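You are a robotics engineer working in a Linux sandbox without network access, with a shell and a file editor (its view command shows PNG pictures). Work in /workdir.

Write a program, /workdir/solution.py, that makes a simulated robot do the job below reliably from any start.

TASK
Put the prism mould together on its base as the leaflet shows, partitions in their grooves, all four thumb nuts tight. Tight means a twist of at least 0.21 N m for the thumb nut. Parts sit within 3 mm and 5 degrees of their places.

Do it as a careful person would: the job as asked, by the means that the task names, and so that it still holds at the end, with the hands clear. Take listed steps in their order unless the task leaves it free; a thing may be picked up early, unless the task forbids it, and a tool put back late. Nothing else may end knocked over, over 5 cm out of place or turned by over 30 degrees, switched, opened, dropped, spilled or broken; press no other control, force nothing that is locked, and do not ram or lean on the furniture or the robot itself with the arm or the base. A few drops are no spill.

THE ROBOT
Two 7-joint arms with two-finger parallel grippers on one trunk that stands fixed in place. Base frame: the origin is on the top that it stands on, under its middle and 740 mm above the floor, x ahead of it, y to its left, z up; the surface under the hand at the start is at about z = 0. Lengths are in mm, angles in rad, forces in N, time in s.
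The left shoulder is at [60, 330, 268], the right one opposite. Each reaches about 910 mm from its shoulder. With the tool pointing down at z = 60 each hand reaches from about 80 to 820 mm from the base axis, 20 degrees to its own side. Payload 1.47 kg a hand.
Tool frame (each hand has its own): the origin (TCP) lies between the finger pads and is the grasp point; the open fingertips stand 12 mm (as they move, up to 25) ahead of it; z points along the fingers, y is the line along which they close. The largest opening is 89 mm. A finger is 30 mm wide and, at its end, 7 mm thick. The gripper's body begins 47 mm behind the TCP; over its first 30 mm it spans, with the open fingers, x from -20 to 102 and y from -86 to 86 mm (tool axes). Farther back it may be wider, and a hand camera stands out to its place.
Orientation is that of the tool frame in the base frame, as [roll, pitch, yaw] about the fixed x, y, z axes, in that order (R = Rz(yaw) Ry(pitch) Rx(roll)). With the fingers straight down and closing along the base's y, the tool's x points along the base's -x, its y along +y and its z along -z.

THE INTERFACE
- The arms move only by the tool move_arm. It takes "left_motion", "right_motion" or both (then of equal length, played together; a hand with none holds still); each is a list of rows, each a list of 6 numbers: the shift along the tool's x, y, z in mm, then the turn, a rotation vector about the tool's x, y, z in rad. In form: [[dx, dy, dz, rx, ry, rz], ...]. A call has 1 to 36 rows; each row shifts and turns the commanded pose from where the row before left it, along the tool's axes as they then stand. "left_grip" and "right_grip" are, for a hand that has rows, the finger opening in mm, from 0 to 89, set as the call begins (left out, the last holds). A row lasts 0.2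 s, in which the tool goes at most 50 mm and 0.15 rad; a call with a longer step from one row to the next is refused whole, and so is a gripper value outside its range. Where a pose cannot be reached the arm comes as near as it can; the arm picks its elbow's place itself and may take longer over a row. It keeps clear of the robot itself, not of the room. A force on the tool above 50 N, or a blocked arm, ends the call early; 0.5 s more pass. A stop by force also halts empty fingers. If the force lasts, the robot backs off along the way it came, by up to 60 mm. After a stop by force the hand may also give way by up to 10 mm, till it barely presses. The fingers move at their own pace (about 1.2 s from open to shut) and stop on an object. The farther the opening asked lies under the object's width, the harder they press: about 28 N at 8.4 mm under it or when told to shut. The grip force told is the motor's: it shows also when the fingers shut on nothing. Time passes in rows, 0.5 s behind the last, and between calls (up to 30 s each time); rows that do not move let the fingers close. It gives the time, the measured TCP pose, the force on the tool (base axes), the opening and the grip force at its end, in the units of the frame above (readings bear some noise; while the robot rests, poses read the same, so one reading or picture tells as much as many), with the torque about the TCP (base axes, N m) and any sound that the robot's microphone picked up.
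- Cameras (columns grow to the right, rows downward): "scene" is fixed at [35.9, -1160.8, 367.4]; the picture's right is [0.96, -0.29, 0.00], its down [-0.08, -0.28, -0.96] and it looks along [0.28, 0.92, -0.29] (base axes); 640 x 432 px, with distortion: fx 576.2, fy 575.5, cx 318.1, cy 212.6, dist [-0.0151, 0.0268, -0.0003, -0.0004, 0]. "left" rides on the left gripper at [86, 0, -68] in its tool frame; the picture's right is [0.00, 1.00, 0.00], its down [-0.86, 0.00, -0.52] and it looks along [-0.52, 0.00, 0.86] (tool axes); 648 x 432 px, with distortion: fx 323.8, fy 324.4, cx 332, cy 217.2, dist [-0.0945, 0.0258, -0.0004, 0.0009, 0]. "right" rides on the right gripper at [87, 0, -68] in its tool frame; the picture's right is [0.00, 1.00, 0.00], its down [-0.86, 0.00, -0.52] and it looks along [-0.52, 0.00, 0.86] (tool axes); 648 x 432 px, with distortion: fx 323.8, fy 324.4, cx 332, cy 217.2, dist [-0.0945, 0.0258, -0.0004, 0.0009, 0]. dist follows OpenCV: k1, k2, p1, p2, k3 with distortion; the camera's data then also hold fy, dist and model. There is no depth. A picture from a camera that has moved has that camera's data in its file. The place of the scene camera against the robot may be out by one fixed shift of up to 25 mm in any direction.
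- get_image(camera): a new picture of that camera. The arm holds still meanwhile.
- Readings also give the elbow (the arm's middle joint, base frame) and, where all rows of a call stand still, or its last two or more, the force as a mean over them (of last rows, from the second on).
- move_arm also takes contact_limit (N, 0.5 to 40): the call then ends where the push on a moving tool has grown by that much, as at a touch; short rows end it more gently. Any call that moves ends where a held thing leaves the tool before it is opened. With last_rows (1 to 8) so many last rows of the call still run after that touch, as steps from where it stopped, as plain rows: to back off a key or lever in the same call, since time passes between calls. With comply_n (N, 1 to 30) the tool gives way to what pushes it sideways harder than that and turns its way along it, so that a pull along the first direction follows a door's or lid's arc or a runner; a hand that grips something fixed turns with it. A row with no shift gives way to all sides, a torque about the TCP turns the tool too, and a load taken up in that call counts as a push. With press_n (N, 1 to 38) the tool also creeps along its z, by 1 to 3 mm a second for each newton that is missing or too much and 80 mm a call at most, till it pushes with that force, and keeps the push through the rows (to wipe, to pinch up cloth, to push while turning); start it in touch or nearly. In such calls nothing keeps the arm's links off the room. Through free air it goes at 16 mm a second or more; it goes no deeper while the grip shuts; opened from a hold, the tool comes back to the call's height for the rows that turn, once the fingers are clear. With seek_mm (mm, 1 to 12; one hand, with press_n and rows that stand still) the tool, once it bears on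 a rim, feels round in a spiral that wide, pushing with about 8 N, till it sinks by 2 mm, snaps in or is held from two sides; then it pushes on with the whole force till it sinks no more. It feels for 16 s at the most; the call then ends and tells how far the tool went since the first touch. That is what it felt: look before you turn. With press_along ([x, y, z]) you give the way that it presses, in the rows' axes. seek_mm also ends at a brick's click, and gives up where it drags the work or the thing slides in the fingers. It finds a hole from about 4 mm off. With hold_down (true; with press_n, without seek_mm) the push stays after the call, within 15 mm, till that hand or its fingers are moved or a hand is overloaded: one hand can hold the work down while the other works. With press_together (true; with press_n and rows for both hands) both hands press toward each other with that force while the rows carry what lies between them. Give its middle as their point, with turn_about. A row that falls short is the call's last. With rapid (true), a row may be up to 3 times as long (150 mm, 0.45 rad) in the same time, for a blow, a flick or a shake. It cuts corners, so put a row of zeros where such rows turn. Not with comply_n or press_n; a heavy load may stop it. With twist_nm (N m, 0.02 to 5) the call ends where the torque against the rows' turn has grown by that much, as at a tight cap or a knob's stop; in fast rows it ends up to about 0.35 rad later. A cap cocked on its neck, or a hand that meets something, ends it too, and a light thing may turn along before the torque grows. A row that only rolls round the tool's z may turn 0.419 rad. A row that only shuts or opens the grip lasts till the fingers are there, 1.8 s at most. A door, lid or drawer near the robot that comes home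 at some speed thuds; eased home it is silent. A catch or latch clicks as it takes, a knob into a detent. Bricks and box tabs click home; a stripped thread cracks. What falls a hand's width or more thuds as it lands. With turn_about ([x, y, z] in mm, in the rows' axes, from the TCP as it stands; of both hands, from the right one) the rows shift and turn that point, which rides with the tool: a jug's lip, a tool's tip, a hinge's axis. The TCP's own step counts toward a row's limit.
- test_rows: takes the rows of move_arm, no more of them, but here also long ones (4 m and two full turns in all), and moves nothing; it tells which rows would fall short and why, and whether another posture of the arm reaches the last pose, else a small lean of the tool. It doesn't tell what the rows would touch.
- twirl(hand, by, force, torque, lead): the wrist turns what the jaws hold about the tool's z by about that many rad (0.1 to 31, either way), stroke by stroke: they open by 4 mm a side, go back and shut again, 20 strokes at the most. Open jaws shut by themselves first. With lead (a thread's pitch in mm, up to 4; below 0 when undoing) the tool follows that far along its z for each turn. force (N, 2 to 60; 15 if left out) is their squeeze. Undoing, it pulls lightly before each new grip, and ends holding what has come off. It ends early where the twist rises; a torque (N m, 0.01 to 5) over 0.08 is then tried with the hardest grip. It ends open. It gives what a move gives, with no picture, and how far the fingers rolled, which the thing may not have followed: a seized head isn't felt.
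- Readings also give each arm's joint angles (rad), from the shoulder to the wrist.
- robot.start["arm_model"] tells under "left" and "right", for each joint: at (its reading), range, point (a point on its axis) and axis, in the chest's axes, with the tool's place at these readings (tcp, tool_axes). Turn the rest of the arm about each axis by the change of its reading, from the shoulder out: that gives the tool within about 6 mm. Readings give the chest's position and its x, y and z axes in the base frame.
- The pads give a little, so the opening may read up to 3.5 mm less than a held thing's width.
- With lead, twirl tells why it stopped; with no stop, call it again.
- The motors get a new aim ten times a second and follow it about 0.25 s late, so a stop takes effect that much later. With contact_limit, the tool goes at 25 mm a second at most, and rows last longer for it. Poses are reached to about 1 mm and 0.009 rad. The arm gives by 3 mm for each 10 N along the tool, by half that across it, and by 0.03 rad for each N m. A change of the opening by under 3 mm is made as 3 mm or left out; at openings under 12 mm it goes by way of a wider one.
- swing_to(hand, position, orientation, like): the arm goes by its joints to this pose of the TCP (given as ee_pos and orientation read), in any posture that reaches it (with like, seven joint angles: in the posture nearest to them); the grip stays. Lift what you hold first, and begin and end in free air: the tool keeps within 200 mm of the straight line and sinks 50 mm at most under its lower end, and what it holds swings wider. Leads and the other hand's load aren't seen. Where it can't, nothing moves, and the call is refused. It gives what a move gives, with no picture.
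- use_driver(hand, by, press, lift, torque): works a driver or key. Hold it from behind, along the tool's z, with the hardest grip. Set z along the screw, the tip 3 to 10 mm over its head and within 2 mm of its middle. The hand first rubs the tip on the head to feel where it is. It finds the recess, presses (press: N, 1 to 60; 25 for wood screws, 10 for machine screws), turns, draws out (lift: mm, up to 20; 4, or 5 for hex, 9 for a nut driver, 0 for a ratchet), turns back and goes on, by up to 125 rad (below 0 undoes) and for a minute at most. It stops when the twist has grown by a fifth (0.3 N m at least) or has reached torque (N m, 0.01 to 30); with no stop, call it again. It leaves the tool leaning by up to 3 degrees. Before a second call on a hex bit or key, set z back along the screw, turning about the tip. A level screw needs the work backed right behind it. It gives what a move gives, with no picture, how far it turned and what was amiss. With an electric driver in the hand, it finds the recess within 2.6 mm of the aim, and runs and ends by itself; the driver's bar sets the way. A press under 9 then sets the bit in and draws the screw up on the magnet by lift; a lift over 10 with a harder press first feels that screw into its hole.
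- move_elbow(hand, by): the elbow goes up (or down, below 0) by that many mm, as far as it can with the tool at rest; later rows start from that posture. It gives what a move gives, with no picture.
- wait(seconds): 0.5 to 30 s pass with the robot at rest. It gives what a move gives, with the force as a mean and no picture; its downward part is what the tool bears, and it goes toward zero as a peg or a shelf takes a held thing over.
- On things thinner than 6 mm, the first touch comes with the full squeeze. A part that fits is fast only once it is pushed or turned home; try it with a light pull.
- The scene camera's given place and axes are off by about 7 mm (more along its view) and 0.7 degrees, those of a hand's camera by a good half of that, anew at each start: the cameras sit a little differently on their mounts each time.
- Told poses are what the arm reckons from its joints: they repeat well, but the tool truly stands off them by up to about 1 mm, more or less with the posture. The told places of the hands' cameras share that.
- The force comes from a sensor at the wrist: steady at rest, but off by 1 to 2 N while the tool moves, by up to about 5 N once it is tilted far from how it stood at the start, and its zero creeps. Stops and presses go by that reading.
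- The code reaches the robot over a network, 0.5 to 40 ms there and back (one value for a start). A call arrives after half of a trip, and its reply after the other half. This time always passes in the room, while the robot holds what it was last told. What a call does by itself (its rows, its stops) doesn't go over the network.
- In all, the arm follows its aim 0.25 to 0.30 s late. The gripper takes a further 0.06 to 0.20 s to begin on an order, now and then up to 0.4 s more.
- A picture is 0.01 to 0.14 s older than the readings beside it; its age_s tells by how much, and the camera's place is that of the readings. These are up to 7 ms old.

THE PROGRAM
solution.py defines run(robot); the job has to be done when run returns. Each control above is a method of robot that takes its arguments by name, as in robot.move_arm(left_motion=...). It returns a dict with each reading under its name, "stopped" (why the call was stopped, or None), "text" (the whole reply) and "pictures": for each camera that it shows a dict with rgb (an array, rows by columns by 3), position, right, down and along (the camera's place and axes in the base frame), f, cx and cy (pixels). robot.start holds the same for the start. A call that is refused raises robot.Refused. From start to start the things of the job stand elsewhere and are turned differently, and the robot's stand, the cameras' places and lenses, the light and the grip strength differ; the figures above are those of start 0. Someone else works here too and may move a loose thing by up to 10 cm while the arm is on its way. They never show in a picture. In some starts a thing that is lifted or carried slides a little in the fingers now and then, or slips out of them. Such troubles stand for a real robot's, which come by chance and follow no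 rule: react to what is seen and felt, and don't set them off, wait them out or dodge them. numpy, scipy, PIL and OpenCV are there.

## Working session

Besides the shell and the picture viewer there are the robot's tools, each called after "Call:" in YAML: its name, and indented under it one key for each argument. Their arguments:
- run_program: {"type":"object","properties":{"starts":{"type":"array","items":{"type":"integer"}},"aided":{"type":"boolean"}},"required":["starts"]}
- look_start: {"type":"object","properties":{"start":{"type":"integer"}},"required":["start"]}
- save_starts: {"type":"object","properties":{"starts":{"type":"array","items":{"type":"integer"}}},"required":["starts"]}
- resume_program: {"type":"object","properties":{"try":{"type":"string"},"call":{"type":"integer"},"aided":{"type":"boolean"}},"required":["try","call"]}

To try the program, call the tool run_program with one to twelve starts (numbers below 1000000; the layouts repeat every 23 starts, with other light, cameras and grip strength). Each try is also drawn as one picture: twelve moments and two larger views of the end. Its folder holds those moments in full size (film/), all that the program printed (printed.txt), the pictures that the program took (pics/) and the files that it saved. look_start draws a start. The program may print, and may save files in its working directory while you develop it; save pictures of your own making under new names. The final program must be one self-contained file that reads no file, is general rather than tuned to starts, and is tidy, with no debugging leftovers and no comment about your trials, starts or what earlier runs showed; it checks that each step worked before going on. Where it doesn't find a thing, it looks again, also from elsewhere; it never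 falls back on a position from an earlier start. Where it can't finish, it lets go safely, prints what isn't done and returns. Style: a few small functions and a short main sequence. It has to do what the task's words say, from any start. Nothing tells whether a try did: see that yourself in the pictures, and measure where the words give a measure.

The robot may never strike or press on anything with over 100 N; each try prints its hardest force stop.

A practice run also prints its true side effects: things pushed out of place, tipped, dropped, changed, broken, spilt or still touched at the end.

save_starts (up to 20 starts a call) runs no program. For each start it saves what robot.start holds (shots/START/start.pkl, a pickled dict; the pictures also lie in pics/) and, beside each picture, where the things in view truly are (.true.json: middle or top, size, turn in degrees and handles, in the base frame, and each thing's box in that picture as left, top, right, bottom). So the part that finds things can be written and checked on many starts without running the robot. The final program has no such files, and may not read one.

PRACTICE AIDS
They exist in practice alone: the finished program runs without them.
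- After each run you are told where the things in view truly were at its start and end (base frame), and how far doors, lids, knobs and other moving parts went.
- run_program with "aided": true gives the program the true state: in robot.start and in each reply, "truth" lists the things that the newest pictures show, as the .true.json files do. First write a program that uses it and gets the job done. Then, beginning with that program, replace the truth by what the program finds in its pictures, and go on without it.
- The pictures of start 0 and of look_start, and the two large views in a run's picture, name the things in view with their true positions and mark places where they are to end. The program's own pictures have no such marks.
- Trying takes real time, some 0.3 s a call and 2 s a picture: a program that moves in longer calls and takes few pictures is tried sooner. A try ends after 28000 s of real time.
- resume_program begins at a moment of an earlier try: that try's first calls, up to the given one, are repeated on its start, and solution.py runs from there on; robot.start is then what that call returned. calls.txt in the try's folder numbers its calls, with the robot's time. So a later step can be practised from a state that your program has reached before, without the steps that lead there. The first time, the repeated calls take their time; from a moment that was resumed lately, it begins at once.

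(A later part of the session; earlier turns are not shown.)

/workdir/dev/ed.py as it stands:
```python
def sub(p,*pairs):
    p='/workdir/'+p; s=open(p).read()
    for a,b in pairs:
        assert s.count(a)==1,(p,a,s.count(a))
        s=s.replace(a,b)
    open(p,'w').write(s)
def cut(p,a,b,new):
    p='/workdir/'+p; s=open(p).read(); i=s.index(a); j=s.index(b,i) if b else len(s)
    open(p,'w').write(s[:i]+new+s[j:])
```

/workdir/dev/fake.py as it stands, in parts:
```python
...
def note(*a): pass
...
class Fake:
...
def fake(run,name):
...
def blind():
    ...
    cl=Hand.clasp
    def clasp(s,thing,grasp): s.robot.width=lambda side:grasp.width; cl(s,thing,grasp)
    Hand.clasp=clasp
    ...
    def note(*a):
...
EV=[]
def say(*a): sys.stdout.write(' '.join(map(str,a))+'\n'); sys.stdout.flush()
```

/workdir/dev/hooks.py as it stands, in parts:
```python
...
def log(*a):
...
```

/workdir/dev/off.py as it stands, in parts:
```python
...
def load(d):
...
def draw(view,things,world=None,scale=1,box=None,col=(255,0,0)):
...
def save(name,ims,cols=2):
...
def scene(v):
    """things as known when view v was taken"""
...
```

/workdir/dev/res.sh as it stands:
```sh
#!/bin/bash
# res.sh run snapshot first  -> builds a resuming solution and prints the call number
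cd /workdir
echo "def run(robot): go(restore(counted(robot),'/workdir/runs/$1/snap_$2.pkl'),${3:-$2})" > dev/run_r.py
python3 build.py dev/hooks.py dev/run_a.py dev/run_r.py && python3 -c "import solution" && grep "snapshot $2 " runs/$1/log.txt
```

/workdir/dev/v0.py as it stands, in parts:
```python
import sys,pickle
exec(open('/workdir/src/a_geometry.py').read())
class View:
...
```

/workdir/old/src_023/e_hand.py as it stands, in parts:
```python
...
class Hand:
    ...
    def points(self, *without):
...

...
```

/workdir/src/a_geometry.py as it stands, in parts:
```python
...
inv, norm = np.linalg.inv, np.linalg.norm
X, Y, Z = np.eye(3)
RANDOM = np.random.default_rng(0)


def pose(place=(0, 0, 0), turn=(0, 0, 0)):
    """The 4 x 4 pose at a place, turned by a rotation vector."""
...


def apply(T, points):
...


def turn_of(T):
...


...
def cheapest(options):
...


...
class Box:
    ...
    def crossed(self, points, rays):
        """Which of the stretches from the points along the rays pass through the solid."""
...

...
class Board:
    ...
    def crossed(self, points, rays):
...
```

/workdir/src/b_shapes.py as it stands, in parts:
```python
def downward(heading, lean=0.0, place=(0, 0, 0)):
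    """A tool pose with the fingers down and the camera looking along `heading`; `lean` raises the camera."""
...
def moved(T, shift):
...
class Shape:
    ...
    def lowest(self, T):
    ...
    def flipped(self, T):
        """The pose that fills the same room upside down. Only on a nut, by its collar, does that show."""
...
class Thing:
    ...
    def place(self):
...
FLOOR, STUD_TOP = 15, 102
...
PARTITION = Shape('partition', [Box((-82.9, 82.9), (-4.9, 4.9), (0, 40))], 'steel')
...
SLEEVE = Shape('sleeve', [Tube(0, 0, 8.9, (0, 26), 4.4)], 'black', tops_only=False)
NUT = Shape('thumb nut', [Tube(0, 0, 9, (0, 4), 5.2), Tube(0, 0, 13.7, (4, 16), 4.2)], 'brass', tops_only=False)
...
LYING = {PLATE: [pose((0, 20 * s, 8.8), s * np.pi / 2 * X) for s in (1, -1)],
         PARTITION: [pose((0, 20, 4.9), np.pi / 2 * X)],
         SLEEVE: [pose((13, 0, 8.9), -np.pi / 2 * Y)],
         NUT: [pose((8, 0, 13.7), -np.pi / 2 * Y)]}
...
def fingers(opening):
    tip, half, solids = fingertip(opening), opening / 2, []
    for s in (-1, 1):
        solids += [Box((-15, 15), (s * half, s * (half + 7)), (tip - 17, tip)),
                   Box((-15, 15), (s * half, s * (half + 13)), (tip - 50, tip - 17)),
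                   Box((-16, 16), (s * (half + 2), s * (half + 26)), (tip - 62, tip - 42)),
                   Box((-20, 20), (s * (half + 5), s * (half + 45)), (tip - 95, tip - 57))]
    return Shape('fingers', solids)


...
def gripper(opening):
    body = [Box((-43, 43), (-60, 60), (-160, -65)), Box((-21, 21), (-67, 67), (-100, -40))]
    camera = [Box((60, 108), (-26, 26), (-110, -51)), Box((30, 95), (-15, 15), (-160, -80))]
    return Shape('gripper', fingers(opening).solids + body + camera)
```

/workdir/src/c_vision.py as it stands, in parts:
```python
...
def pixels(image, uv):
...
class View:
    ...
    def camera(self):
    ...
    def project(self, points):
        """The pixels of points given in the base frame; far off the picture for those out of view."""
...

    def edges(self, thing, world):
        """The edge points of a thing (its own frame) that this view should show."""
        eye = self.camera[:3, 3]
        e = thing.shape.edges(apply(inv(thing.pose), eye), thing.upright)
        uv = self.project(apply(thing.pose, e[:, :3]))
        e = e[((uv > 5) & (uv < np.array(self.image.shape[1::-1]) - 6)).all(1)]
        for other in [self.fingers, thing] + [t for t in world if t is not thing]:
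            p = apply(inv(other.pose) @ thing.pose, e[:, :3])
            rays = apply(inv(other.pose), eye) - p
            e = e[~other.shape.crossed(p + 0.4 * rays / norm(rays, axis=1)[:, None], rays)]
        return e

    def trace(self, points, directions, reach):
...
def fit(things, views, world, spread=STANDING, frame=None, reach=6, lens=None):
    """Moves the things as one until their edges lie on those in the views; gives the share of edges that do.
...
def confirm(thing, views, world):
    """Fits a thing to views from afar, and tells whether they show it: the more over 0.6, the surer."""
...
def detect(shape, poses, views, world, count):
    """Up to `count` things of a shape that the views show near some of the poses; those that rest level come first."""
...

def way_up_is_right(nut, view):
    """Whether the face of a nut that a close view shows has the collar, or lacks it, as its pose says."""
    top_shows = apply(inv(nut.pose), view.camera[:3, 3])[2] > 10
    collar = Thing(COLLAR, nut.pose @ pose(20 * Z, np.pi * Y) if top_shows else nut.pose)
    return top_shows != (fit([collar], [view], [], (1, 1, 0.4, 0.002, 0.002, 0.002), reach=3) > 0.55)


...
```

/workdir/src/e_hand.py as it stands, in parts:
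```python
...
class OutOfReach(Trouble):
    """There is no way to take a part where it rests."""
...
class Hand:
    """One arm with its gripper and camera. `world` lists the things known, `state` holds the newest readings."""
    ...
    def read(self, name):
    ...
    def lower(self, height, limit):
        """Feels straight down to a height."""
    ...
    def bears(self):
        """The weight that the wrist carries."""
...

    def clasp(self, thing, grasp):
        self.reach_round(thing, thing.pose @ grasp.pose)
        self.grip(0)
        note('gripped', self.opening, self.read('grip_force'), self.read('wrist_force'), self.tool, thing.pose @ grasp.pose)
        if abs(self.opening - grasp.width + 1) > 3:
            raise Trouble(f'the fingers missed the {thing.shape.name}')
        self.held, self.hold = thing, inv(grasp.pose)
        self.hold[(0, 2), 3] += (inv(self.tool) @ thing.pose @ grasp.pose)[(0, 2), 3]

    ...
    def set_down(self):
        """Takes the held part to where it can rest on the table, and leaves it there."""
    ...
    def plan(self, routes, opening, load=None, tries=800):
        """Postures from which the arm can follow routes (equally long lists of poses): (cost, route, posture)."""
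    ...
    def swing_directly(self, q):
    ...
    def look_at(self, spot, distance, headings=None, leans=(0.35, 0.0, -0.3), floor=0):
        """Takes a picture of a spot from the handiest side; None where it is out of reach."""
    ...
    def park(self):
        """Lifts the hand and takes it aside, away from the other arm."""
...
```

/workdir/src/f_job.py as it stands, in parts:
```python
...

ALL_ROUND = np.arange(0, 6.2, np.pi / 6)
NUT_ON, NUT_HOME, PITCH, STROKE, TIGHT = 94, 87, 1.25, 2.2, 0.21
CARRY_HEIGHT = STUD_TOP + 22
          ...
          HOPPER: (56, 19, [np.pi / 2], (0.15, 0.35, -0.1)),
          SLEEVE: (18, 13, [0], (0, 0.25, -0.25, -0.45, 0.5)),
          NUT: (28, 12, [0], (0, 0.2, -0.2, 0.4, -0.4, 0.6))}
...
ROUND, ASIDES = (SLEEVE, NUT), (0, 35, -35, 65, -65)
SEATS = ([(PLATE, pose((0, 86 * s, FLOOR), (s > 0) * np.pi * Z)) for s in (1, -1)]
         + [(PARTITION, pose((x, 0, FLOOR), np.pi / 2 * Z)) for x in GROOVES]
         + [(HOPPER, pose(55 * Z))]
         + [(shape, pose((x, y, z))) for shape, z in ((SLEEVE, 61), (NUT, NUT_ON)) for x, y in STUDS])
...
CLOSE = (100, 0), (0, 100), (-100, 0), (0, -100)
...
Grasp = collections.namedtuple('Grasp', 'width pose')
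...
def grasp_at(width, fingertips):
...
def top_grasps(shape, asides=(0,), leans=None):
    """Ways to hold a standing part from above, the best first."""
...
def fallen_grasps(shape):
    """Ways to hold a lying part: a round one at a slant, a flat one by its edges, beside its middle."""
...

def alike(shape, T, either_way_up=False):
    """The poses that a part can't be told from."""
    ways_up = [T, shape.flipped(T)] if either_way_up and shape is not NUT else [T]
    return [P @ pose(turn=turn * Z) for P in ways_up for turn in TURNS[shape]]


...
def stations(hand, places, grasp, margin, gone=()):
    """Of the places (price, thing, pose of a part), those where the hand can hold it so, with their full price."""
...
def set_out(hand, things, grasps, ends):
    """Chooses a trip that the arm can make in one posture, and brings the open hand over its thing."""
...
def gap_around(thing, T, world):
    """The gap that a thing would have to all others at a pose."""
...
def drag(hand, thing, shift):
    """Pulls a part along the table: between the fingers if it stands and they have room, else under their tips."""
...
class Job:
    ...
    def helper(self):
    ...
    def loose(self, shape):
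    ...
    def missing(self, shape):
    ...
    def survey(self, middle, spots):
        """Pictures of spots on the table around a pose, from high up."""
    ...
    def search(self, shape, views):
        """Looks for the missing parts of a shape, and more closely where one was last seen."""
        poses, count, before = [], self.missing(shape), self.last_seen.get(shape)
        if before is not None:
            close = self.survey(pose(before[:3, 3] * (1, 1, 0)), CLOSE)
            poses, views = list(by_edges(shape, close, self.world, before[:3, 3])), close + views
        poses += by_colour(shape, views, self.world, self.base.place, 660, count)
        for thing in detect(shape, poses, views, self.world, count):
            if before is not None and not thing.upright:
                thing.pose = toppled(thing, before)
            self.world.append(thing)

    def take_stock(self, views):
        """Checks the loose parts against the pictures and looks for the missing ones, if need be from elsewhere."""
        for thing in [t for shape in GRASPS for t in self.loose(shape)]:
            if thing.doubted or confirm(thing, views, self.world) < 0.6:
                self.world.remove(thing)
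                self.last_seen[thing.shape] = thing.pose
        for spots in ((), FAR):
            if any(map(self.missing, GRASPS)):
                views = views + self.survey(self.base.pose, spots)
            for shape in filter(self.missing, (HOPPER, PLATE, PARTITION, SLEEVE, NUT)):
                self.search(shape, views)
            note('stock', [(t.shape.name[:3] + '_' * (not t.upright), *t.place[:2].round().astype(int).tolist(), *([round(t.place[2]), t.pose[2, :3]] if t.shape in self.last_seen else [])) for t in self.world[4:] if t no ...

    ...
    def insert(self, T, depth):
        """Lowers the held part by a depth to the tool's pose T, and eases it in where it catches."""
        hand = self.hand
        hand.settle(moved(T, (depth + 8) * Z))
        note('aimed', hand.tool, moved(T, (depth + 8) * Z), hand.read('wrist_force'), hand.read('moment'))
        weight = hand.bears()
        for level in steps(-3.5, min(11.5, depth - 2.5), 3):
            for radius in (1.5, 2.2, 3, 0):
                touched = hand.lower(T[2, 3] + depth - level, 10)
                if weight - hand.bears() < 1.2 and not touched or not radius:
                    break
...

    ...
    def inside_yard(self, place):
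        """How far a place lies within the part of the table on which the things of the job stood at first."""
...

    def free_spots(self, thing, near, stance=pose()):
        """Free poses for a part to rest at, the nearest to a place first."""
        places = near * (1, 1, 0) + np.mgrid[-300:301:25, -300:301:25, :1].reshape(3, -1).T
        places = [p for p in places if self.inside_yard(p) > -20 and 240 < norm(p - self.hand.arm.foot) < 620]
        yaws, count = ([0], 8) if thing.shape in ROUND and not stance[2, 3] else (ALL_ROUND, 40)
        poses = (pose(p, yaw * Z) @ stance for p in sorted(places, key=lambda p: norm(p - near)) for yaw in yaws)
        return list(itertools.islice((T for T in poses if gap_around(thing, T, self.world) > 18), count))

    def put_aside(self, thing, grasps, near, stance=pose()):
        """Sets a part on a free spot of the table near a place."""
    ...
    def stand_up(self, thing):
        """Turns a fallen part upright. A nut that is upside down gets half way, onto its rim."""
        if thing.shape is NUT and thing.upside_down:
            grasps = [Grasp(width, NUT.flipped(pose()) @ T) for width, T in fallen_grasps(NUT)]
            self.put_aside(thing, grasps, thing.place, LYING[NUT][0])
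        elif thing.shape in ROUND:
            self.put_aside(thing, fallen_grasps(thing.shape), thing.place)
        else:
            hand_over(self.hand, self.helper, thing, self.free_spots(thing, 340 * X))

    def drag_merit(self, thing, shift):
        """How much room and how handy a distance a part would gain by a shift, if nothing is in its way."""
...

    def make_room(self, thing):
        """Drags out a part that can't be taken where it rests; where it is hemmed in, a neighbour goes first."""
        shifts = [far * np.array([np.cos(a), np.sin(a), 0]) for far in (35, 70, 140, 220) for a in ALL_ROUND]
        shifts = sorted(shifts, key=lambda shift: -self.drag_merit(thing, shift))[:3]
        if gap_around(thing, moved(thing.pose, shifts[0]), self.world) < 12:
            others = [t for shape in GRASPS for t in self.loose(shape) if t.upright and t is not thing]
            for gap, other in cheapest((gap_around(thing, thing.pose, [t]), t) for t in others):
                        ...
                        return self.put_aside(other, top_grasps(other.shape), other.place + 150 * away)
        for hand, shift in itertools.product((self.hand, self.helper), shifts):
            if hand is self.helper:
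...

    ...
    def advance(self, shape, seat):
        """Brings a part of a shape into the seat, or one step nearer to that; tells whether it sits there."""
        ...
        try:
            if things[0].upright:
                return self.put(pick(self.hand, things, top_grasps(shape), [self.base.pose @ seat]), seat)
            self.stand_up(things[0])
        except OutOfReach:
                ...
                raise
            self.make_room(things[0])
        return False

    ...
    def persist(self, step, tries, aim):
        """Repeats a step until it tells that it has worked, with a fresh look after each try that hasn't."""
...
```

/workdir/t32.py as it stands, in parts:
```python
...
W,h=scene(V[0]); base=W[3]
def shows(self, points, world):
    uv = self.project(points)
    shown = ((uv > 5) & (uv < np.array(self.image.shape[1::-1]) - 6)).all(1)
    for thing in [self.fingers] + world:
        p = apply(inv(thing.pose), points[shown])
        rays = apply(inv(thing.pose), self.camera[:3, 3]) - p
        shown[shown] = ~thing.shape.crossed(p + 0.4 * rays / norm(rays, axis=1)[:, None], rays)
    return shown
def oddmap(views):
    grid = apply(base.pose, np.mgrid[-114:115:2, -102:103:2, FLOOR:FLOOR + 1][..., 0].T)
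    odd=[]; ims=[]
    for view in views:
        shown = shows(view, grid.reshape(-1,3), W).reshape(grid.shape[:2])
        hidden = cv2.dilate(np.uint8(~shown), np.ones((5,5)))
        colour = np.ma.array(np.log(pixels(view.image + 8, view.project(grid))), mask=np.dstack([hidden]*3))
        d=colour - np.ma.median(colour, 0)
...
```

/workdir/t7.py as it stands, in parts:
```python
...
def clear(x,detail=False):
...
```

```bash
cd /workdir && cat > t34.py <<'E'
exec(open('dev/fake.py').read())
blind()
job,robot=fake('036_start243','4')
job.hand.swing_directly(job.hand.plan([[downward(h,0,job.base.place+300*Z)] for h in (0,1.5,3,4.5)],89)[0][2]); job.helper.park()
say([(t.shape.name[:3],t.place.round(),round(turn_of(t.pose)[2],2)) for t in job.world])
class Ok(Exception): pass
def enter(*a,**k): raise Ok
Hand.enter=enter
for thing in job.loose(PARTITION):
    shifts = [far * np.array([np.cos(a), np.sin(a), 0]) for far in (35, 70, 140, 220) for a in ALL_ROUND]
    shifts = sorted(shifts, key=lambda shift: -job.drag_merit(thing, shift))[:10]
    say(thing.place, 'stay %.0f'%job.drag_merit(thing,X))
    for s in shifts:
        r=[]; t=time.time()
        for h in (job.hand,job.helper):
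            try: r.append(drag(h,thing,s))
            except Ok: r.append(True)
        say('  ',s.round(),'%.0f'%job.drag_merit(thing,s),r,'%.0f s'%(time.time()-t))
E
OMP_NUM_THREADS=1 timeout 570 python3 t34.py
```

```text
[('col', array([ 60., 330.,   0.]), np.float64(0.0)), ('col', array([  60., -330.,    0.]), np.float64(0.0)), ('col', array([0., 0., 0.]), np.float64(0.0)), ('bas', array([530.,  91.,  -1.]), np.float64(3.14)), ('lea', array([547., -73.,  -1.]), np.float64(-3.09)), ('hop', array([255.,  62.,  -1.]), np.float64(3.12)), ('end', array([530., 177.,  14.]), np.float64(3.14)), ('end', array([529.,   5.,  14.]), np.float64(-0.0)), ('par', array([605.,  91.,  14.]), np.float64(1.57)), ('par', array([555.,  91.,  14.]), np.float64(1.57)), ('par', array([867.,  -4.,  -1.]), np.float64(1.26)), ('sle', array([290., -68.,  -1.]), np.float64(-0.0)), ('sle', array([ 248., -171.,   -1.]), np.float64(-0.0)), ('sle', array([247., -75.,  -1.]), np.float64(0.0)), ('sle', array([ 253., -128.,   -1.]), np.float64(-0.0)), ('thu', array([308., 197.,  -1.]), np.float64(0.0)), ('thu', array([400., 324.,  -1.]), np.float64(0.0)), ('thu', array([485., 243.,  -1.]), np.float64(0.0)), ('thu', array([188., 286.,  -1.]), np.float64(0.0)), ('par', array([809.,  50.,  -3.]), np.float64(1.6))]
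[867.34  -4.02  -1.46] stay -67
   [-18. -30.   0.] -86 [False, False] 12 s
   [ 0. 35.  0.] -86 [False, False] 12 s
   [18. 30.  0.] -87 [False, False] 12 s
   [-30. -17.   0.] -88 [False, False] 11 s
   [-17.  30.   0.] -88 [False, False] 10 s
   [ -0. -35.   0.] -90 [False, False] 11 s
   [30. 17.  0.] -94 [False, False] 11 s
   [ 17. -30.   0.] -96 [False, False] 12 s
   [35.  0.  0.] -98 [False, False] 11 s
   [ 0. 70.  0.] -98 [False, False] 12 s
[808.91  50.18  -2.7 ] stay -39
   [-121.   70.    0.] 12 [True, True] 7 s
   [-140.    0.    0.] -10 [True, True] 7 s
   [-61.  35.   0.] -11 [True, False] 9 s
   [-70.   0.   0.] -18 [True, False] 8 s
   [-30.  18.   0.] -24 [True, False] 8 s
   [-35.   0.   0.] -28 [True, False] 9 s
   [-110.  191.    0.] -30 [True, False] 8 s
   [-70. 121.   0.] -31 [True, False] 9 s
   [-35.  61.   0.] -33 [True, False] 9 s
   [-17.  30.   0.] -35 [False, False] 12 s
```

```bash
cd /workdir && python3 - <<'E'
exec(open('dev/ed.py').read())
sub('src/c_vision.py',
('''    def edges(self, thing, world):
        """The edge points of a thing (its own frame) that this view should show."""
        eye = self.camera[:3, 3]
        e = thing.shape.edges(apply(inv(thing.pose), eye), thing.upright)
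        uv = self.project(apply(thing.pose, e[:, :3]))
        e = e[((uv > 5) & (uv < np.array(self.image.shape[1::-1]) - 6)).all(1)]
        for other in [self.fingers, thing] + [t for t in world if t is not thing]:
            p = apply(inv(other.pose) @ thing.pose, e[:, :3])
            rays = apply(inv(other.pose), eye) - p
            e = e[~other.shape.crossed(p + 0.4 * rays / norm(rays, axis=1)[:, None], rays)]
        return e
''','''    def shows(self, points, world):
        """Which of the points lie in the picture, hidden neither by a thing nor by the fingers."""
        uv = self.project(points)
        shown = ((uv > 5) & (uv < np.array(self.image.shape[1::-1]) - 6)).all(-1)
        for thing in [self.fingers] + world:
            p = apply(inv(thing.pose), points[shown])
            rays = apply(inv(thing.pose), self.camera[:3, 3]) - p
            shown[shown] = ~thing.shape.crossed(p + 0.4 * rays / norm(rays, axis=1)[:, None], rays)
        return shown

    def edges(self, thing, world):
        """The edge points of a thing (its own frame) that this view should show."""
        e = thing.shape.edges(apply(inv(thing.pose), self.camera[:3, 3]), thing.upright)
        return e[self.shows(apply(thing.pose, e[:, :3]), [thing] + [t for t in world if t is not thing])]
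'''),
('''def way_up_is_right(nut, view):''','''def find_on_base(shape, base, views, world):
    """A round part that has fallen onto the dark base, if any: a sleeve shows there as bluer, a nut as brighter."""
    grid, cues = apply(base.pose, np.mgrid[-114:115:2, -78:79:2, FLOOR:FLOOR + 1].T[0]), []
    for view in views:
        cue = np.log(pixels(view.image, view.project(grid)) + 8) @ ((-8, 0, 8) if shape is SLEEVE else (0.5, 0, 0))
        cue = np.ma.array(cue, mask=cv2.dilate(np.uint8(~view.shows(grid, world)), np.ones((5, 5))))
        cues.append(cue - np.ma.median(cue, 0))
    odd = cv2.GaussianBlur(np.ma.stack(cues).sum(0).filled(0) / (np.ma.stack(cues).count(0) + 1), (0, 0), 3)
    if odd.max() < 0.22:
        return []
    stances = [pose(), shape.flipped(pose())] + [pose(turn=yaw * Z) @ LYING[shape][0] for yaw in ALL_ROUND]
    things = [Thing(shape, pose(grid.reshape(-1, 3)[odd.argmax()] + 5 * way, turn_of(base.pose)) @ stance)
              for way in (0 * X, X, Y, -X, -Y) for stance in stances]
    return [max(things, key=lambda thing: confirm(thing, views, world))]


def way_up_is_right(nut, view):'''))
sub('src/a_geometry.py',("RANDOM = np.random.default_rng(0)\n","ALL_ROUND = np.arange(12) * np.pi / 6\nRANDOM = np.random.default_rng(0)\n"))
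sub('src/b_shapes.py',
("Box((-20, 20), (s * (half + 5), s * (half + 45)), (tip - 95, tip - 57))","Box((-17, 17), (s * (half + 5), s * (half + 45)), (tip - 95, tip - 57))"),
("Box((-21, 21), (-67, 67), (-100, -40))","Box((-21, 21), (-67, 67), (-100, -43))"))
sub('src/e_hand.py',
("    def clasp(self, thing, grasp):\n","    def clasp(self, thing, grasp, tolerance=3):\n"),
("grasp.width + 1) > 3:","grasp.width + 1) > tolerance:"))
sub('src/f_job.py',
("ALL_ROUND = np.arange(0, 6.2, np.pi / 6)\n",""),
("(0, 0.25, -0.25, -0.45, 0.5)","(0, 0.25, -0.25, 0.5)"),
("touched = hand.lower(T[2, 3] + depth - level, 10)","touched = hand.bears() < min(weight, 0) - 6 or hand.lower(T[2, 3] + depth - level, 10)"),
('''def alike(shape, T, either_way_up=False):''','''def grasps_for(thing):
    """The ways to hold a part that suit how it rests."""
    if thing.shape is NUT and thing.upside_down:
        return [Grasp(width, NUT.flipped(pose()) @ T) for width, T in fallen_grasps(NUT)]
    return top_grasps(thing.shape) if thing.upright else fallen_grasps(thing.shape)


def pinches(stance, yaws):
    """Ways to pinch from above a round part that rests over the origin, square to one of the yaws."""
    return [grasp_at(30, inv(stance) @ pose(turn=(yaw + turn) * Z) @ downward(0, lean, (aside, 0, 4 + 11 * abs(lean))))
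            for aside in (0, 5, -5, 10, -10) for lean in (0, 0.3, -0.3, -0.5) for yaw in yaws for turn in ALL_ROUND[::3]]


def alike(shape, T, either_way_up=False):'''),
('''    def free_spots(self, thing, near, stance=pose()):
        """Free poses for a part to rest at, the nearest to a place first."""
        places = near * (1, 1, 0) + np.mgrid[-300:301:25, -300:301:25, :1].reshape(3, -1).T
''','''    def free_spots(self, thing, near, stance=pose(), spacing=25):
        """Free poses for a part to rest at, the nearest to a place first; the wider spaced, the more."""
        places = near * (1, 1, 0) + spacing * np.mgrid[-12:13, -12:13, :1].reshape(3, -1).T
'''),
("        return list(itertools.islice((T for T in poses if gap_around(thing, T, self.world) > 18), count))\n",
 "        free = (T for T in poses if gap_around(thing, T, self.world) > 18)\n        return list(itertools.islice(free, count * (spacing // 25) ** 2))\n"),
('''        if thing.shape is NUT and thing.upside_down:
            grasps = [Grasp(width, NUT.flipped(pose()) @ T) for width, T in fallen_grasps(NUT)]
            self.put_aside(thing, grasps, thing.place, LYING[NUT][0])
        elif thing.shape in ROUND:
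            self.put_aside(thing, fallen_grasps(thing.shape), thing.place)
''','''        if thing.shape in ROUND:
            stance = LYING[NUT][0] if thing.shape is NUT and thing.upside_down else pose()
            self.put_aside(thing, grasps_for(thing), thing.place, stance)
'''),
('''    def drag_merit(self, thing, shift):''','''    def fetch(self, thing):
        """Pinches a round part from above and moves it, resting as it does, to where it is handy to take."""
        hand, shape = self.hand, thing.shape
        x, y, _ = apply(thing.pose, shape.height / 2 * Z)
        stance = moved(thing.pose, (-x, -y, -shape.lowest(thing.pose)))
        spots = [(norm(T[:3, 3] - thing.place) / 150, thing, P)
                 for T in self.free_spots(thing, thing.place, stance, 75) for P in alike(shape, T)]
        spots = [T for *_, T in cheapest(stations(hand, spots, grasps_for(thing)[0], 14))[:12]]
        yaws = np.arctan2(*thing.pose[1::-1, 2]), turn_of(self.base.pose)[2]
        trip = set_out(hand, [thing], pinches(stance, yaws), spots)
        hand.clasp(thing, trip.grasp, 16)
        hand.way_to_rest = trip.route[2:]
        hand.set_down()

    def drag_merit(self, thing, shift):'''),
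('''    def make_room(self, thing):
        """Drags out a part that can't be taken where it rests; where it is hemmed in, a neighbour goes first."""
        shifts = [far * np.array([np.cos(a), np.sin(a), 0]) for far in (35, 70, 140, 220) for a in ALL_ROUND]
        shifts = sorted(shifts, key=lambda shift: -self.drag_merit(thing, shift))[:3]
        if gap_around(thing, moved(thing.pose, shifts[0]), self.world) < 12:
''','''    def make_room(self, things):
        """Moves one of the parts that can't be taken where they rest; where it is hemmed in, a neighbour goes first."""
        for thing in [t for t in things if t.shape in ROUND]:
            with contextlib.suppress(OutOfReach):
                return self.fetch(thing)
        shifts = [far * np.array([np.cos(a), np.sin(a), 0]) for far in (35, 70, 140, 220) for a in ALL_ROUND]
        drags = [cheapest((-self.drag_merit(t, shift), t, shift) for shift in shifts)[:5] for t in things]
        drags = cheapest(sum(drags, []))
        _, thing, shift = drags[0]
        if gap_around(thing, moved(thing.pose, shift), self.world) < 12:
'''),
("for hand, shift in itertools.product((self.hand, self.helper), shifts):","for hand, (_, thing, shift) in itertools.product((self.hand, self.helper), drags):"),
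('''        try:
            if things[0].upright:
                return''','''        try:
            if shape in ROUND and abs(shape.lowest(things[0].pose) - FLOOR) < 6:
                raise OutOfReach(f'the {shape.name} has fallen onto the base')
            if things[0].upright:
                return'''),
("self.make_room(things[0])","self.make_room(things)"))
sub('dev/fake.py',("def clasp(s,thing,grasp): s.robot.width=lambda side:grasp.width; cl(s,thing,grasp)","def clasp(s,thing,grasp,*a): s.robot.width=lambda side:grasp.width; cl(s,thing,grasp,*a)"))
E
cat > t35.py <<'E'
exec(open('dev/off.py').read())
D,V=load('037_start210')
for v in V[:14]: W,h=scene(v)
W,h=scene(V[0]); base=W[3]
for views in (V[:6],V[6:10],V[10:14],V[:14]):
  for sh in (SLEEVE,NUT):
    t0=time.time(); r=find_on_base(sh,base,views,W); print(sh.name,[(apply(t.pose,13*Z),t.pose[:3,2]) for t in r],time.time()-t0)
E
python3 t35.py
```

```text
sleeve [(array([ 332.67, -469.13,   23.56]), array([ 0.01, -1.  ,  0.  ]))] 4.147596836090088
thumb nut [] 0.2863290309906006
sleeve [(array([ 332.5 , -466.56,   23.33]), array([ 0.1, -1. ,  0. ]))] 3.0375285148620605
thumb nut [] 0.13453269004821777
sleeve [(array([ 328.79, -474.45,   23.35]), array([-1.,  0.,  0.]))] 3.2863686084747314
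thumb nut [] 0.2025594711303711
sleeve [(array([ 332.33, -466.76,   23.51]), array([ 0.1 , -0.99,  0.  ]))] 9.469813346862793
thumb nut [] 0.604813814163208
```

```bash
cd /workdir && python3 - <<'E'
exec(open('dev/ed.py').read())
s=open('src/f_job.py').read()
i=s.index("            note('stock'"); j=s.index("\n",i)+1
s=s[:j]+'''        for shape in filter(self.missing, ROUND):
            self.world += find_on_base(shape, self.base, self.survey(self.base.pose, CLOSE), self.world)
            note('on base', self.missing(shape), self.world[-1].place, self.world[-1].pose[:3, 2])
'''+s[j:]
open('src/f_job.py','w').write(s)
E
cat > t36.py <<'E'
# t36.py run snap seed count mode: round parts at random places (mode b: on the base)
exec(open('dev/fake.py').read())
blind(); Job.survey=lambda s,*a: s.hand.look_at(s.base.place,440) and []
for seed in range(int(sys.argv[3]),int(sys.argv[3])+int(sys.argv[4])):
    job,robot=fake(sys.argv[1],sys.argv[2]); r=np.random.default_rng(seed); EV.clear(); t=time.time()
    shape,seat=SEATS[int(sys.argv[2])]
    for th in job.loose(shape)[1:]: job.world.remove(th)
    th=job.loose(shape)[0]; job.yard=pickle.load(open(f'runs/{sys.argv[1]}/snap_{sys.argv[2]}.pkl','rb'))['yard']
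    st=[pose(),LYING[shape][0],shape.flipped(pose()) if shape is NUT else LYING[shape][0]][seed%3]
    while True:
        if sys.argv[5]=='b': T=job.base.pose@pose((r.uniform(-110,110),r.uniform(-75,75),FLOOR),r.uniform(0,6.3)*Z*(seed%3>0))@st; ok=gap_around(th,T,job.mould[1:])>0
        else: T=pose(job.base.place*(1,1,0)+np.r_[r.uniform(-400,400,2),0],r.uniform(0,6.3)*Z)@st; ok=0<gap_around(th,T,job.world)<45 and job.inside_yard(T[:3,3])>-30
        if ok: break
    th.pose=T
    try:
        job.hand.swing_directly(job.hand.plan([[downward(h,0,job.base.place+300*Z)] for h in (0,1.5,3,4.5)],89)[0][2]); job.helper.park()
        job.persist(lambda: job.advance(shape,seat),1 if sys.argv[5]=='b' else 5,'x'); res='ok'
    except Trouble as e: res='FAIL' if sys.argv[5]!='b' else ''
    say(seed,apply(inv(job.base.pose)@T,8*Z).round(),T[:3,3].round(),T[:3,2],res,'%.0f s'%(time.time()-t),' '.join(EV)[:300],th.place.round())
E
export OMP_NUM_THREADS=1; (timeout 560 python3 t36.py 036_start211 9 0 12 b > /tmp/o1 2>&1 & timeout 560 python3 t36.py 036_start211 12 0 12 t > /tmp/o2 2>&1; wait); cat /tmp/o1 /tmp/o2
```

```text
0 [-106.   47.   23.] [ 263. -476.   12.] [ 0. -0.  1.]  39 s s0.48 [ 263. -551.    0.]
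1 [ 94. -26.  24.] [ 333. -282.   21.] [0.46 0.89 0.  ]  9 s s-0.78 [ 327. -219.    9.]
2 [-50. -35.  24.] [ 352. -417.   21.] [-0.91 -0.4   0.  ]  13 s !the sleeve is out of reach@make_room<advance<<lambda> [ 352. -417.   21.]
3 [-91. -39.  23.] [ 350. -461.   12.] [ 0. -0.  1.]  26 s s-0.29 [ 350. -536.    0.]
4 [102.   1.  24.] [ 310. -259.   21.] [-0.13 -0.99 -0.  ]  12 s s0.96 [ 309. -197.    9.]
5 [110.  28.  24.] [ 274. -258.   21.] [ 1.   -0.09 -0.  ]  10 s s1.00 [ 263. -189.    9.]
6 [  8. -24.  23.] [ 334. -361.   12.] [ 0. -0.  1.]  26 s !the sleeve is out of reach@make_room<advance<<lambda> [ 334. -361.   12.]
7 [-107.   43.   24.] [ 274. -474.   21.] [-0.95 -0.3   0.  ]  13 s s1.00 [ 283. -615.    9.]
8 [ -5. -34.  24.] [ 336. -375.   21.] [ 1.    0.05 -0.  ]  14 s !the sleeve is out of reach@make_room<advance<<lambda> [ 336. -375.   21.]
9 [61. 32. 23.] [ 278. -308.   13.] [ 0. -0.  1.]  26 s !the sleeve is out of reach@make_room<advance<<lambda> [ 278. -308.   13.]
10 [103. -48.  24.] [ 365. -263.   21.] [-0.87 -0.48  0.  ]  9 s s0.49 [ 372. -199.    9.]
11 [-99. -55.  24.] [ 368. -461.   21.] [-0.42 -0.91 -0.  ]  10 s s0.96 [ 374. -525.    9.]
0 [-184. -110.    9.] [ 420. -555.    0.] [0. 0. 1.] ok 6 s t-0.20 [ 224. -466.   93.]
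1 [-12. 176.  15.] [ 142. -383.   14.] [-0.99  0.1   0.  ] ok 35 s t0.09 t-0.88 t-0.20 [ 224. -466.   93.]
2 [  50. -126.    9.] [ 436. -321.   16.] [ 0.  0. -1.] ok 44 s t0.30 t0.88 t1.00 t-0.88 t-0.20 [ 224. -466.   93.]
3 [ 256. -146.    9.] [ 456. -115.    0.] [0. 0. 1.] ok 5 s t0.00 [ 224. -466.   93.]
4 [141.   7.  15.] [ 295. -229.   14.] [ 0.99 -0.14  0.  ] ok 19 s t0.00 t-0.88 t0.00 [ 224. -466.   93.]
5 [ -29. -147.    9.] [ 457. -400.   16.] [ 0.  0. -1.] ok 42 s t0.30 t0.88 t-0.94 t-0.20 [ 224. -466.   93.]
6 [-136. -140.    9.] [ 449. -507.    0.] [0. 0. 1.] ok 5 s t-0.20 [ 224. -466.   93.]
7 [-158.   25.   15.] [ 283. -520.   14.] [ 0.18 -0.98  0.  ] ok 10 s t-0.88 t-0.20 [ 224. -466.   93.]
8 [175.  32.   9.] [ 278. -195.   16.] [ 0. -0. -1.] ok 24 s t0.88 t-0.00 t-0.88 t0.20 [ 224. -466.   93.]
9 [-147. -228.    9.] [ 538. -518.    0.] [0. 0. 1.] FAIL 44 s !the thumb nut is out of reach@make_room<advance<<lambda> !the thumb nut is out of reach@make_room<advance<<lambda> !the thumb nut is out of reach@make_room<advance<<lambda> !the thumb nut is out of reach@make_room<advance<<lambda> !the thumb nut is out of reach@make_room<advance<<lambda> [ 538. -518.    0.]
10 [ 274. -151.   15.] [454. -94.  14.] [ 0.9  -0.44  0.  ] ok 20 s t1.00 t-0.88 t-0.20 [ 224. -466.   93.]
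11 [-179. -131.    9.] [ 440. -550.   16.] [ 0.  0. -1.] ok 26 s t0.88 t1.00 t-0.88 t-0.20 [ 224. -466.   93.]
```

```bash
cd /workdir && python3 - <<'E'
exec(open('dev/ed.py').read())
cut('src/f_job.py',"    return [grasp_at(30, inv(stance)","\n\ndef alike",'''    return [grasp_at(30, inv(stance) @ pose(turn=(yaw + turn) * Z) @ downward(0, lean, (aside, 0, height)))
            for aside in (0, 5, -5, 10, -10) for lean, height in ((0, 4), (0.3, 7), (-0.3, 7), (-0.5, 9), (0, 10))
            for yaw in yaws for turn in ALL_ROUND[::3]]
''')
E
bash dev/res.sh 036_start210 9
```

```text
#### snapshot 9 call 472 clock 704.4
```

Call:
resume_program:
  try: "runs/036_start210"
  call: 472

```text
start 210: the program ran to its end; ended at 2381 s after 1003 calls; force stops 0; side effects: none; picture: runs/038_start210/film.png
truly, at the start (base frame, mm): grooved end plate middle [137.0, -144.0, 20.0], turned -73.0 degrees; grooved end plate middle [218.0, -70.0, 20.0], turned 89.0 degrees; mould partition middle [341.0, -33.0, 20.0], turned -91.0 degrees; mould partition middle [413.0, -82.0, 20.0], turned -82.0 degrees; mould partition middle [331.0, -146.0, 20.0], turned -97.0 degrees; mould partition middle [361.0, -201.0, 20.0], turned -77.0 degrees; filling hopper middle [329.0, -618.0, 13.0], turned -94.0 degrees; spacer sleeve middle [465.0, -590.0, 13.0], turned -78.0 degrees; spacer sleeve middle [600.0, -605.0, 13.0], turned -116.0 degrees; spacer sleeve middle [570.0, -681.0, 13.0], turned -111.0 degrees; spacer sleeve middle [530.0, -656.0, 13.0], turned -75.0 degrees; thumb nut middle [174.0, -535.0, 8.0], turned -82.0 degrees; thumb nut middle [103.0, -533.0, 8.0], turned -73.0 degrees; thumb nut middle [89.0, -639.0, 8.0], turned -83.0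 degrees; thumb nut middle [144.0, -750.0, 8.0], turned -89.0 degrees; tie bolt middle [480.0, 293.0, 98.0], turned -90.0 degrees
truly, at the end (base frame, mm): grooved end plate middle [224.0, -370.0, 35.0], turned -90.0 degrees; grooved end plate middle [396.0, -370.0, 35.0], turned 90.0 degrees; mould partition middle [310.0, -295.0, 35.0], turned -90.0 degrees; mould partition middle [309.0, -345.0, 35.0], turned -90.0 degrees; mould partition middle [309.0, -395.0, 35.0], turned -90.0 degrees; mould partition middle [310.0, -445.0, 35.0], turned -90.0 degrees; filling hopper middle [311.0, -370.0, 68.0], turned -90.0 degrees; spacer sleeve middle [224.0, -274.0, 74.0], turned -46.0 degrees; spacer sleeve middle [396.0, -467.0, 74.0], turned -143.0 degrees; spacer sleeve middle [224.0, -466.0, 74.0], turned -99.0 degrees; spacer sleeve middle [396.0, -274.0, 74.0], turned 69.0 degrees; thumb nut middle [224.0, -274.0, 95.0], turned 7.0 degrees; thumb nut middle [224.0, -466.0, 95.0], turned -46.0 degrees; thumb nut middle [396.0, -274.0, 95.0], turned -80.0 degrees; thumb nut middle [396.0, -466.0, 95.0], turned -35.0 degrees; tie bolt middle [360.0, 293.0, 98.0], turned -90.0 degrees
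Setback: the sleeve is out of reach.
Setback: the sleeve is out of reach.
Setback: the thumb nut slipped out of the fingers.
Setback: the thumb nut slipped out of the fingers.
Setback: the thumb nut slipped out of the fingers.
DONE
real 3222 s
```

```bash
cd /workdir; grep -E "trip|TROUBLE|on base|stock|drag|gripped|snapshot" runs/038_start210/log.txt | cut -c1-220 | head -70
```

```text
#### snapshot 9 call 473 clock 705.1
[v0 c480] trip sleeve [ 600. -605.   -1.] [ 525. -680.    0.] lean 0.30 cost 28.39
[v0 c484] gripped 17.20 27.8 [-1.1 -0.5  0.6] D[ 0.49 -0.49  0.85] r[-0.9 -2.8  0.7]
[v6 c510] stock [('lea', 465, -343), ('sle', 525, -681), ('thu', 89, -639), ('thu', 174, -535), ('thu', 102, -533), ('thu', 144, -749), ('sle_', 863, -184)]
[v6 c510] stock [('lea', 465, -343), ('sle', 525, -681), ('thu', 89, -639), ('thu', 174, -535), ('thu', 102, -533), ('thu', 144, -749), ('sle_', 863, -184)]
[v6 c514] trip sleeve [ 525. -681.   -1.] [ 396. -465.   60.] lean 0.00 cost 17.28
[v7 c519] gripped 18.00 28.5 [-0.2 -0.5  0. ] D[-0.13 -0.43 -0.13] r[ 3.3 -2.4 -0.7]
#### snapshot 10 call 542 clock 842.4
[v11 c545] TROUBLE the sleeve is out of reach [ 250. -591.  400.] 875.50 
[v18 c569] stock [('lea', 465, -343), ('thu', 88, -638), ('thu', 174, -535), ('thu', 102, -532), ('thu', 144, -749), ('sle_', 782, -247, 54, array([ 1.  ,  0.04, -0.  ]))]
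[v18 c569] stock [('lea', 465, -343), ('thu', 88, -638), ('thu', 174, -535), ('thu', 102, -532), ('thu', 144, -749), ('sle_', 782, -247, 54, array([ 1.  ,  0.04, -0.  ]))]
[v19 c572] TROUBLE the sleeve is out of reach [ 251. -590.  400.] 966.10 
[v28 c601] stock [('lea', 465, -343), ('thu', 88, -638), ('thu', 174, -535), ('thu', 102, -533), ('thu', 144, -749)]
[v39 c635] stock [('lea', 465, -343), ('thu', 88, -638), ('thu', 174, -535), ('thu', 102, -533), ('thu', 144, -749)]
[v43 c647] on base 0 [ 332.97 -482.29   23.72] [-0.04  1.   -0.  ]
[v43 c650] trip sleeve [ 333. -482.   24.] [ 245. -558.    9.] lean 0.88 cost 41.78
[v43 c654] gripped 16.80 27.7 [-1.3 -0.8  2.4] D[-0.14  0.39 -0.4 ] r[ 0.2 -1.  -0.5]
[v49 c681] stock [('lea', 465, -343), ('thu', 88, -638), ('thu', 174, -535), ('thu', 102, -532), ('thu', 144, -749), ('sle_', 247, -558, 8, array([ 1., -0., -0.]))]
[v49 c681] stock [('lea', 465, -343), ('thu', 88, -638), ('thu', 174, -535), ('thu', 102, -532), ('thu', 144, -749), ('sle_', 247, -558, 8, array([ 1., -0., -0.]))]
[v49 c684] trip sleeve [ 247. -558.    8.] [ 247. -583.    0.] lean -0.88 cost 9.11
[v50 c689] gripped 16.50 28.0 [ 0.6 -2.3  2.6] D[-0.38 -0.91  0.05] r[-3.3 -3.1  2.5]
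[v57 c718] stock [('lea', 465, -343), ('thu', 89, -639), ('thu', 174, -535), ('thu', 103, -533), ('thu', 144, -749), ('sle', 247, -583, -1, array([0., 0., 1.]))]
[v57 c718] stock [('lea', 465, -343), ('thu', 89, -639), ('thu', 174, -535), ('thu', 103, -533), ('thu', 144, -749), ('sle', 247, -583, -1, array([0., 0., 1.]))]
[v57 c721] trip sleeve [ 247. -583.   -1.] [ 396. -274.   61.] lean 0.00 cost 19.18
[v58 c726] gripped 17.50 27.6 [-0.4 -0.8  0.7] D[ 0.37  0.39 -1.45] r[-0.4  1.1 -0.9]
#### snapshot 11 call 744 clock 1271.1
[v61 c747] trip thumb nut [ 174. -535.   -0.] [ 224. -274.   93.] lean 0.20 cost 18.41
[v62 c752] gripped 27.50 28.1 [-0.6 -0.9  1.7] D[ 0.32  0.36 -0.6 ] r[ 0.6 -1.   4. ]
#### snapshot 12 call 887 clock 1481.2
[v66 c890] trip thumb nut [ 103. -533.   -1.] [ 223. -466.   93.] lean 0.00 cost 13.96
[v67 c895] gripped 27.20 27.9 [-0.6 -0.3  0.6] D[-0.43  0.01  0.21] r[ 5.2 -2.1  2. ]
#### snapshot 13 call 1016 clock 1670.9
[v71 c1019] trip thumb nut [  89. -639.   -2.] [ 395. -465.   93.] lean 0.00 cost 17.23
[v72 c1024] gripped 27.50 27.6 [-0.4 -0.7  1. ] D[-0.3   0.01  0.31] r[ 3.5 -3.9 -3.7]
[v74 c1028] TROUBLE the thumb nut slipped out of the fingers [ 154. -635.  152.] 1690.50 
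[v84 c1065] stock [('lea', 465, -343), ('thu', 144, -748, 0, array([-0., -0.,  1.])), ('thu_', 126, -632, 14, array([-0.04, -1.  ,  0.02]))]
[v84 c1065] stock [('lea', 465, -343), ('thu', 144, -748, 0, array([-0., -0.,  1.])), ('thu_', 126, -632, 14, array([-0.04, -1.  ,  0.02]))]
[v84 c1068] trip thumb nut [ 144. -748.    0.] [ 395. -465.   93.] lean 0.00 cost 18.62
[v85 c1073] gripped 28.00 27.4 [-0.7 -0.7  1. ] D[-0.09 -0.01 -0.14] r[ 1.3  2.3 -2.2]
#### snapshot 14 call 1200 clock 1951.6
[v89 c1203] trip thumb nut [ 126. -632.   14.] [ 126. -632.    0.] lean -0.94 cost 17.99
[v90 c1208] gripped 27.50 28.3 [ 0.8 -0.5 -0.2] D[ 0.23 -0.11 -0.63] r[ 0.9 -0.3  5.4]
[v97 c1238] stock [('lea', 465, -343), ('thu', 125, -631, 1, array([-0., -0.,  1.]))]
[v97 c1238] stock [('lea', 465, -343), ('thu', 125, -631, 1, array([-0., -0.,  1.]))]
[v97 c1242] trip thumb nut [ 125. -631.    1.] [ 395. -273.   94.] lean 0.00 cost 20.34
[v98 c1247] gripped 27.50 27.8 [-0.8 -0.5  1.1] D[ 0.02 -0.19  0.64] r[-2.   2.4  2.1]
[v100 c1251] TROUBLE the thumb nut slipped out of the fingers [ 129. -630.  153.] 2041.50 
[v110 c1285] stock [('lea', 465, -343), ('thu_', 60, -715, 14, array([ 0., -1.,  0.]))]
[v110 c1285] stock [('lea', 465, -343), ('thu_', 60, -715, 14, array([ 0., -1.,  0.]))]
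[v110 c1288] trip thumb nut [  60. -715.   14.] [ 110. -715.    0.] lean -0.88 cost 9.39
[v111 c1293] gripped 27.50 27.7 [ 0.1 -0.4 -0.4] D[ 0.1  -0.59  0.6 ] r[-3.4 -1.5  4.2]
[v113 c1297] TROUBLE the thumb nut slipped out of the fingers [  33. -708.  114.] 2113.80 
[v123 c1332] stock [('lea', 465, -343), ('thu', 62, -712, 0, array([-0.,  0.,  1.]))]
[v123 c1332] stock [('lea', 465, -343), ('thu', 62, -712, 0, array([-0.,  0.,  1.]))]
[v123 c1335] trip thumb nut [  62. -712.   -0.] [ 396. -274.   94.] lean 0.00 cost 21.99
[v124 c1340] gripped 26.80 28.2 [-0.6 -0.9  0.9] D[-0.04 -0.58  0.84] r[-1.6 -0.  -0.4]
```

```bash
cd /workdir && cat > t37.py <<'E'
exec(open('dev/off.py').read())
D,V=load('038_start210'); ims=[]
for later,ks in ((7,range(1,7)),(19,range(12,19))):
  W,h=scene(V[later]); t=[t for t in W if t.shape is SLEEVE and t.place[0]>700][0]
  for k in ks:
    scene(V[k]); n=len(V[k].edges(t,W)); 
    if n:
        uv=V[k].project(t.place).round().astype(int); x,y=np.clip(uv-60,0,1000); print(k,n,uv,fit([Thing(SLEEVE,t.pose)],[V[k]],[w for w in W if w is not t],reach=2))
        ims.append(draw(V[k],[t],W,4,(x,y,x+120,y+120))); ims.append(draw(V[k],[t],W,1))
save('a',ims,2)
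E
python3 t37.py
```

```text
6 70 [481 413] 0.4778821
18 85 [384 155] 0.8028238
```

View /workdir/v/a.png

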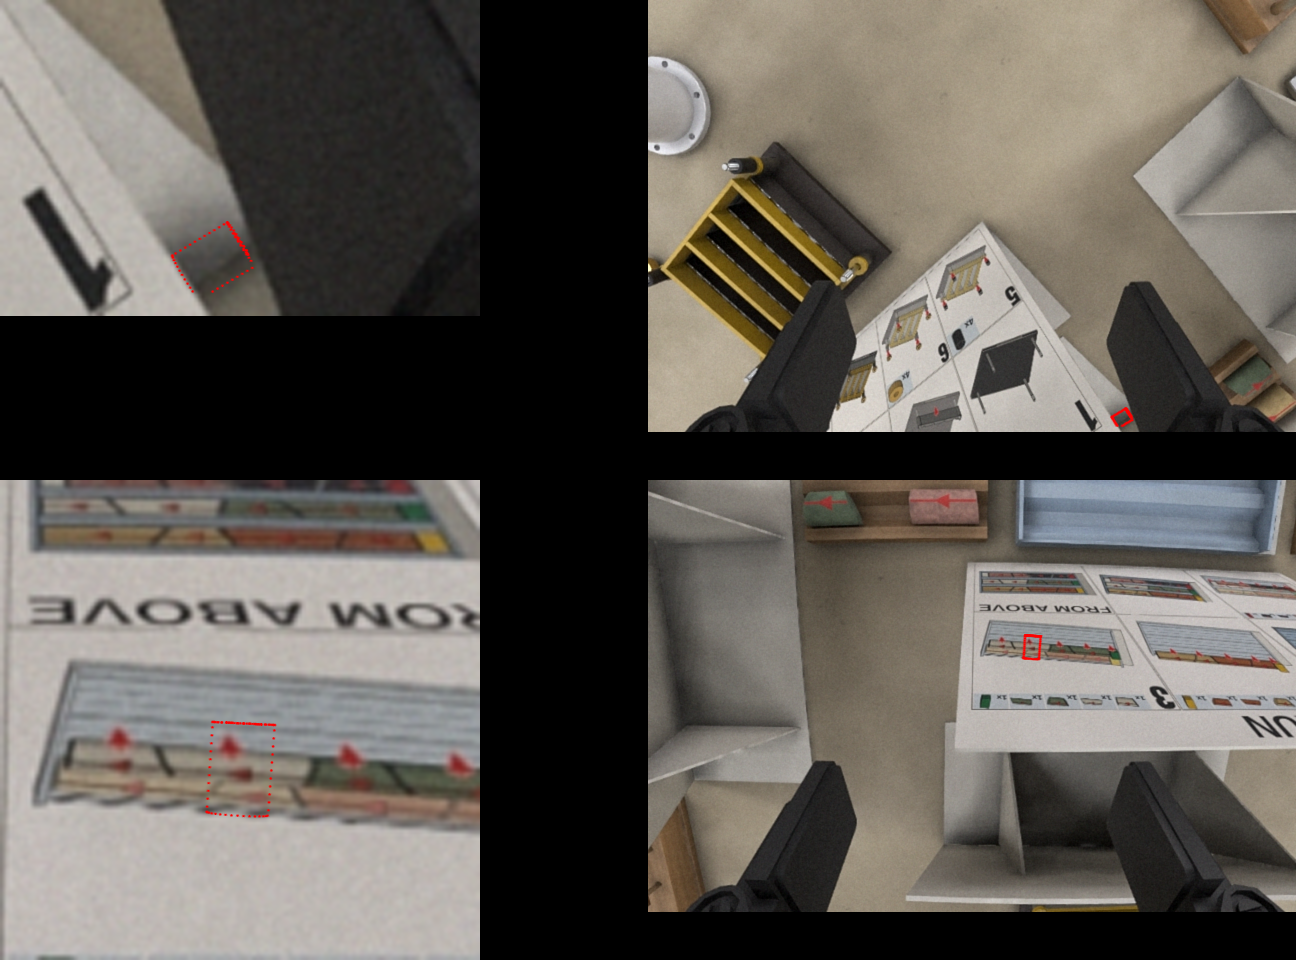

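```bash
cd /workdir && cat > t38.py <<'E'
import glob,re,pickle,cv2,numpy as np
for f in sorted(glob.glob('runs/0[23]*/log.txt')):
    d=f[:-8]; sn=glob.glob(d+'/snap_*.pkl')
    if not sn: continue
    try: S=pickle.load(open(sn[0],'rb'))
    except Exception: continue
    if S.get('yard') is None: continue
    out={}
    for l in open(f):
        if ' stock ' in l:
            for n,x,y in re.findall(r"\('(\w+)', (-?\d+), (-?\d+)",l):
                g=cv2.pointPolygonTest(S['yard'],(float(x),float(y)),True)
                if n[:3]!='lea' and g<-60: out[(n,round(int(x),-1),round(int(y),-1))]=round(g)
    if out: print(d,out)
E
python3 t38.py
```

```text
runs/027_start12 {('sle_', 640, -660): -96}
runs/032_start103 {('thu', -60, -490): -138}
runs/034_start103 {('thu', -60, -490): -135, ('thu_', -60, -490): -136, ('thu_', 30, -610): -84}
runs/036_start221 {('sle_', 420, -670): -75}
runs/038_start210 {('sle_', 860, -180): -390, ('sle_', 780, -250): -292, ('thu_', 60, -720): -60}
```

```bash
cd /workdir && python3 - <<'E'
exec(open('dev/ed.py').read())
sub('src/f_job.py',
("        for thing in detect(shape, poses, views, self.world, count):\n","        poses = [T for T in poses if self.yard is None or self.inside_yard(T[:3, 3]) > -220]\n        for thing in detect(shape, poses, views, self.world, count):\n"))
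E
export OMP_NUM_THREADS=1; (timeout 560 python3 t26.py 035_start220 5 1 11 > /tmp/o1 2>&1 & timeout 560 python3 t26.py 035_start220 10 1 11 > /tmp/o2 2>&1; wait); cat /tmp/o1 /tmp/o2
```

```text
(no output)
```

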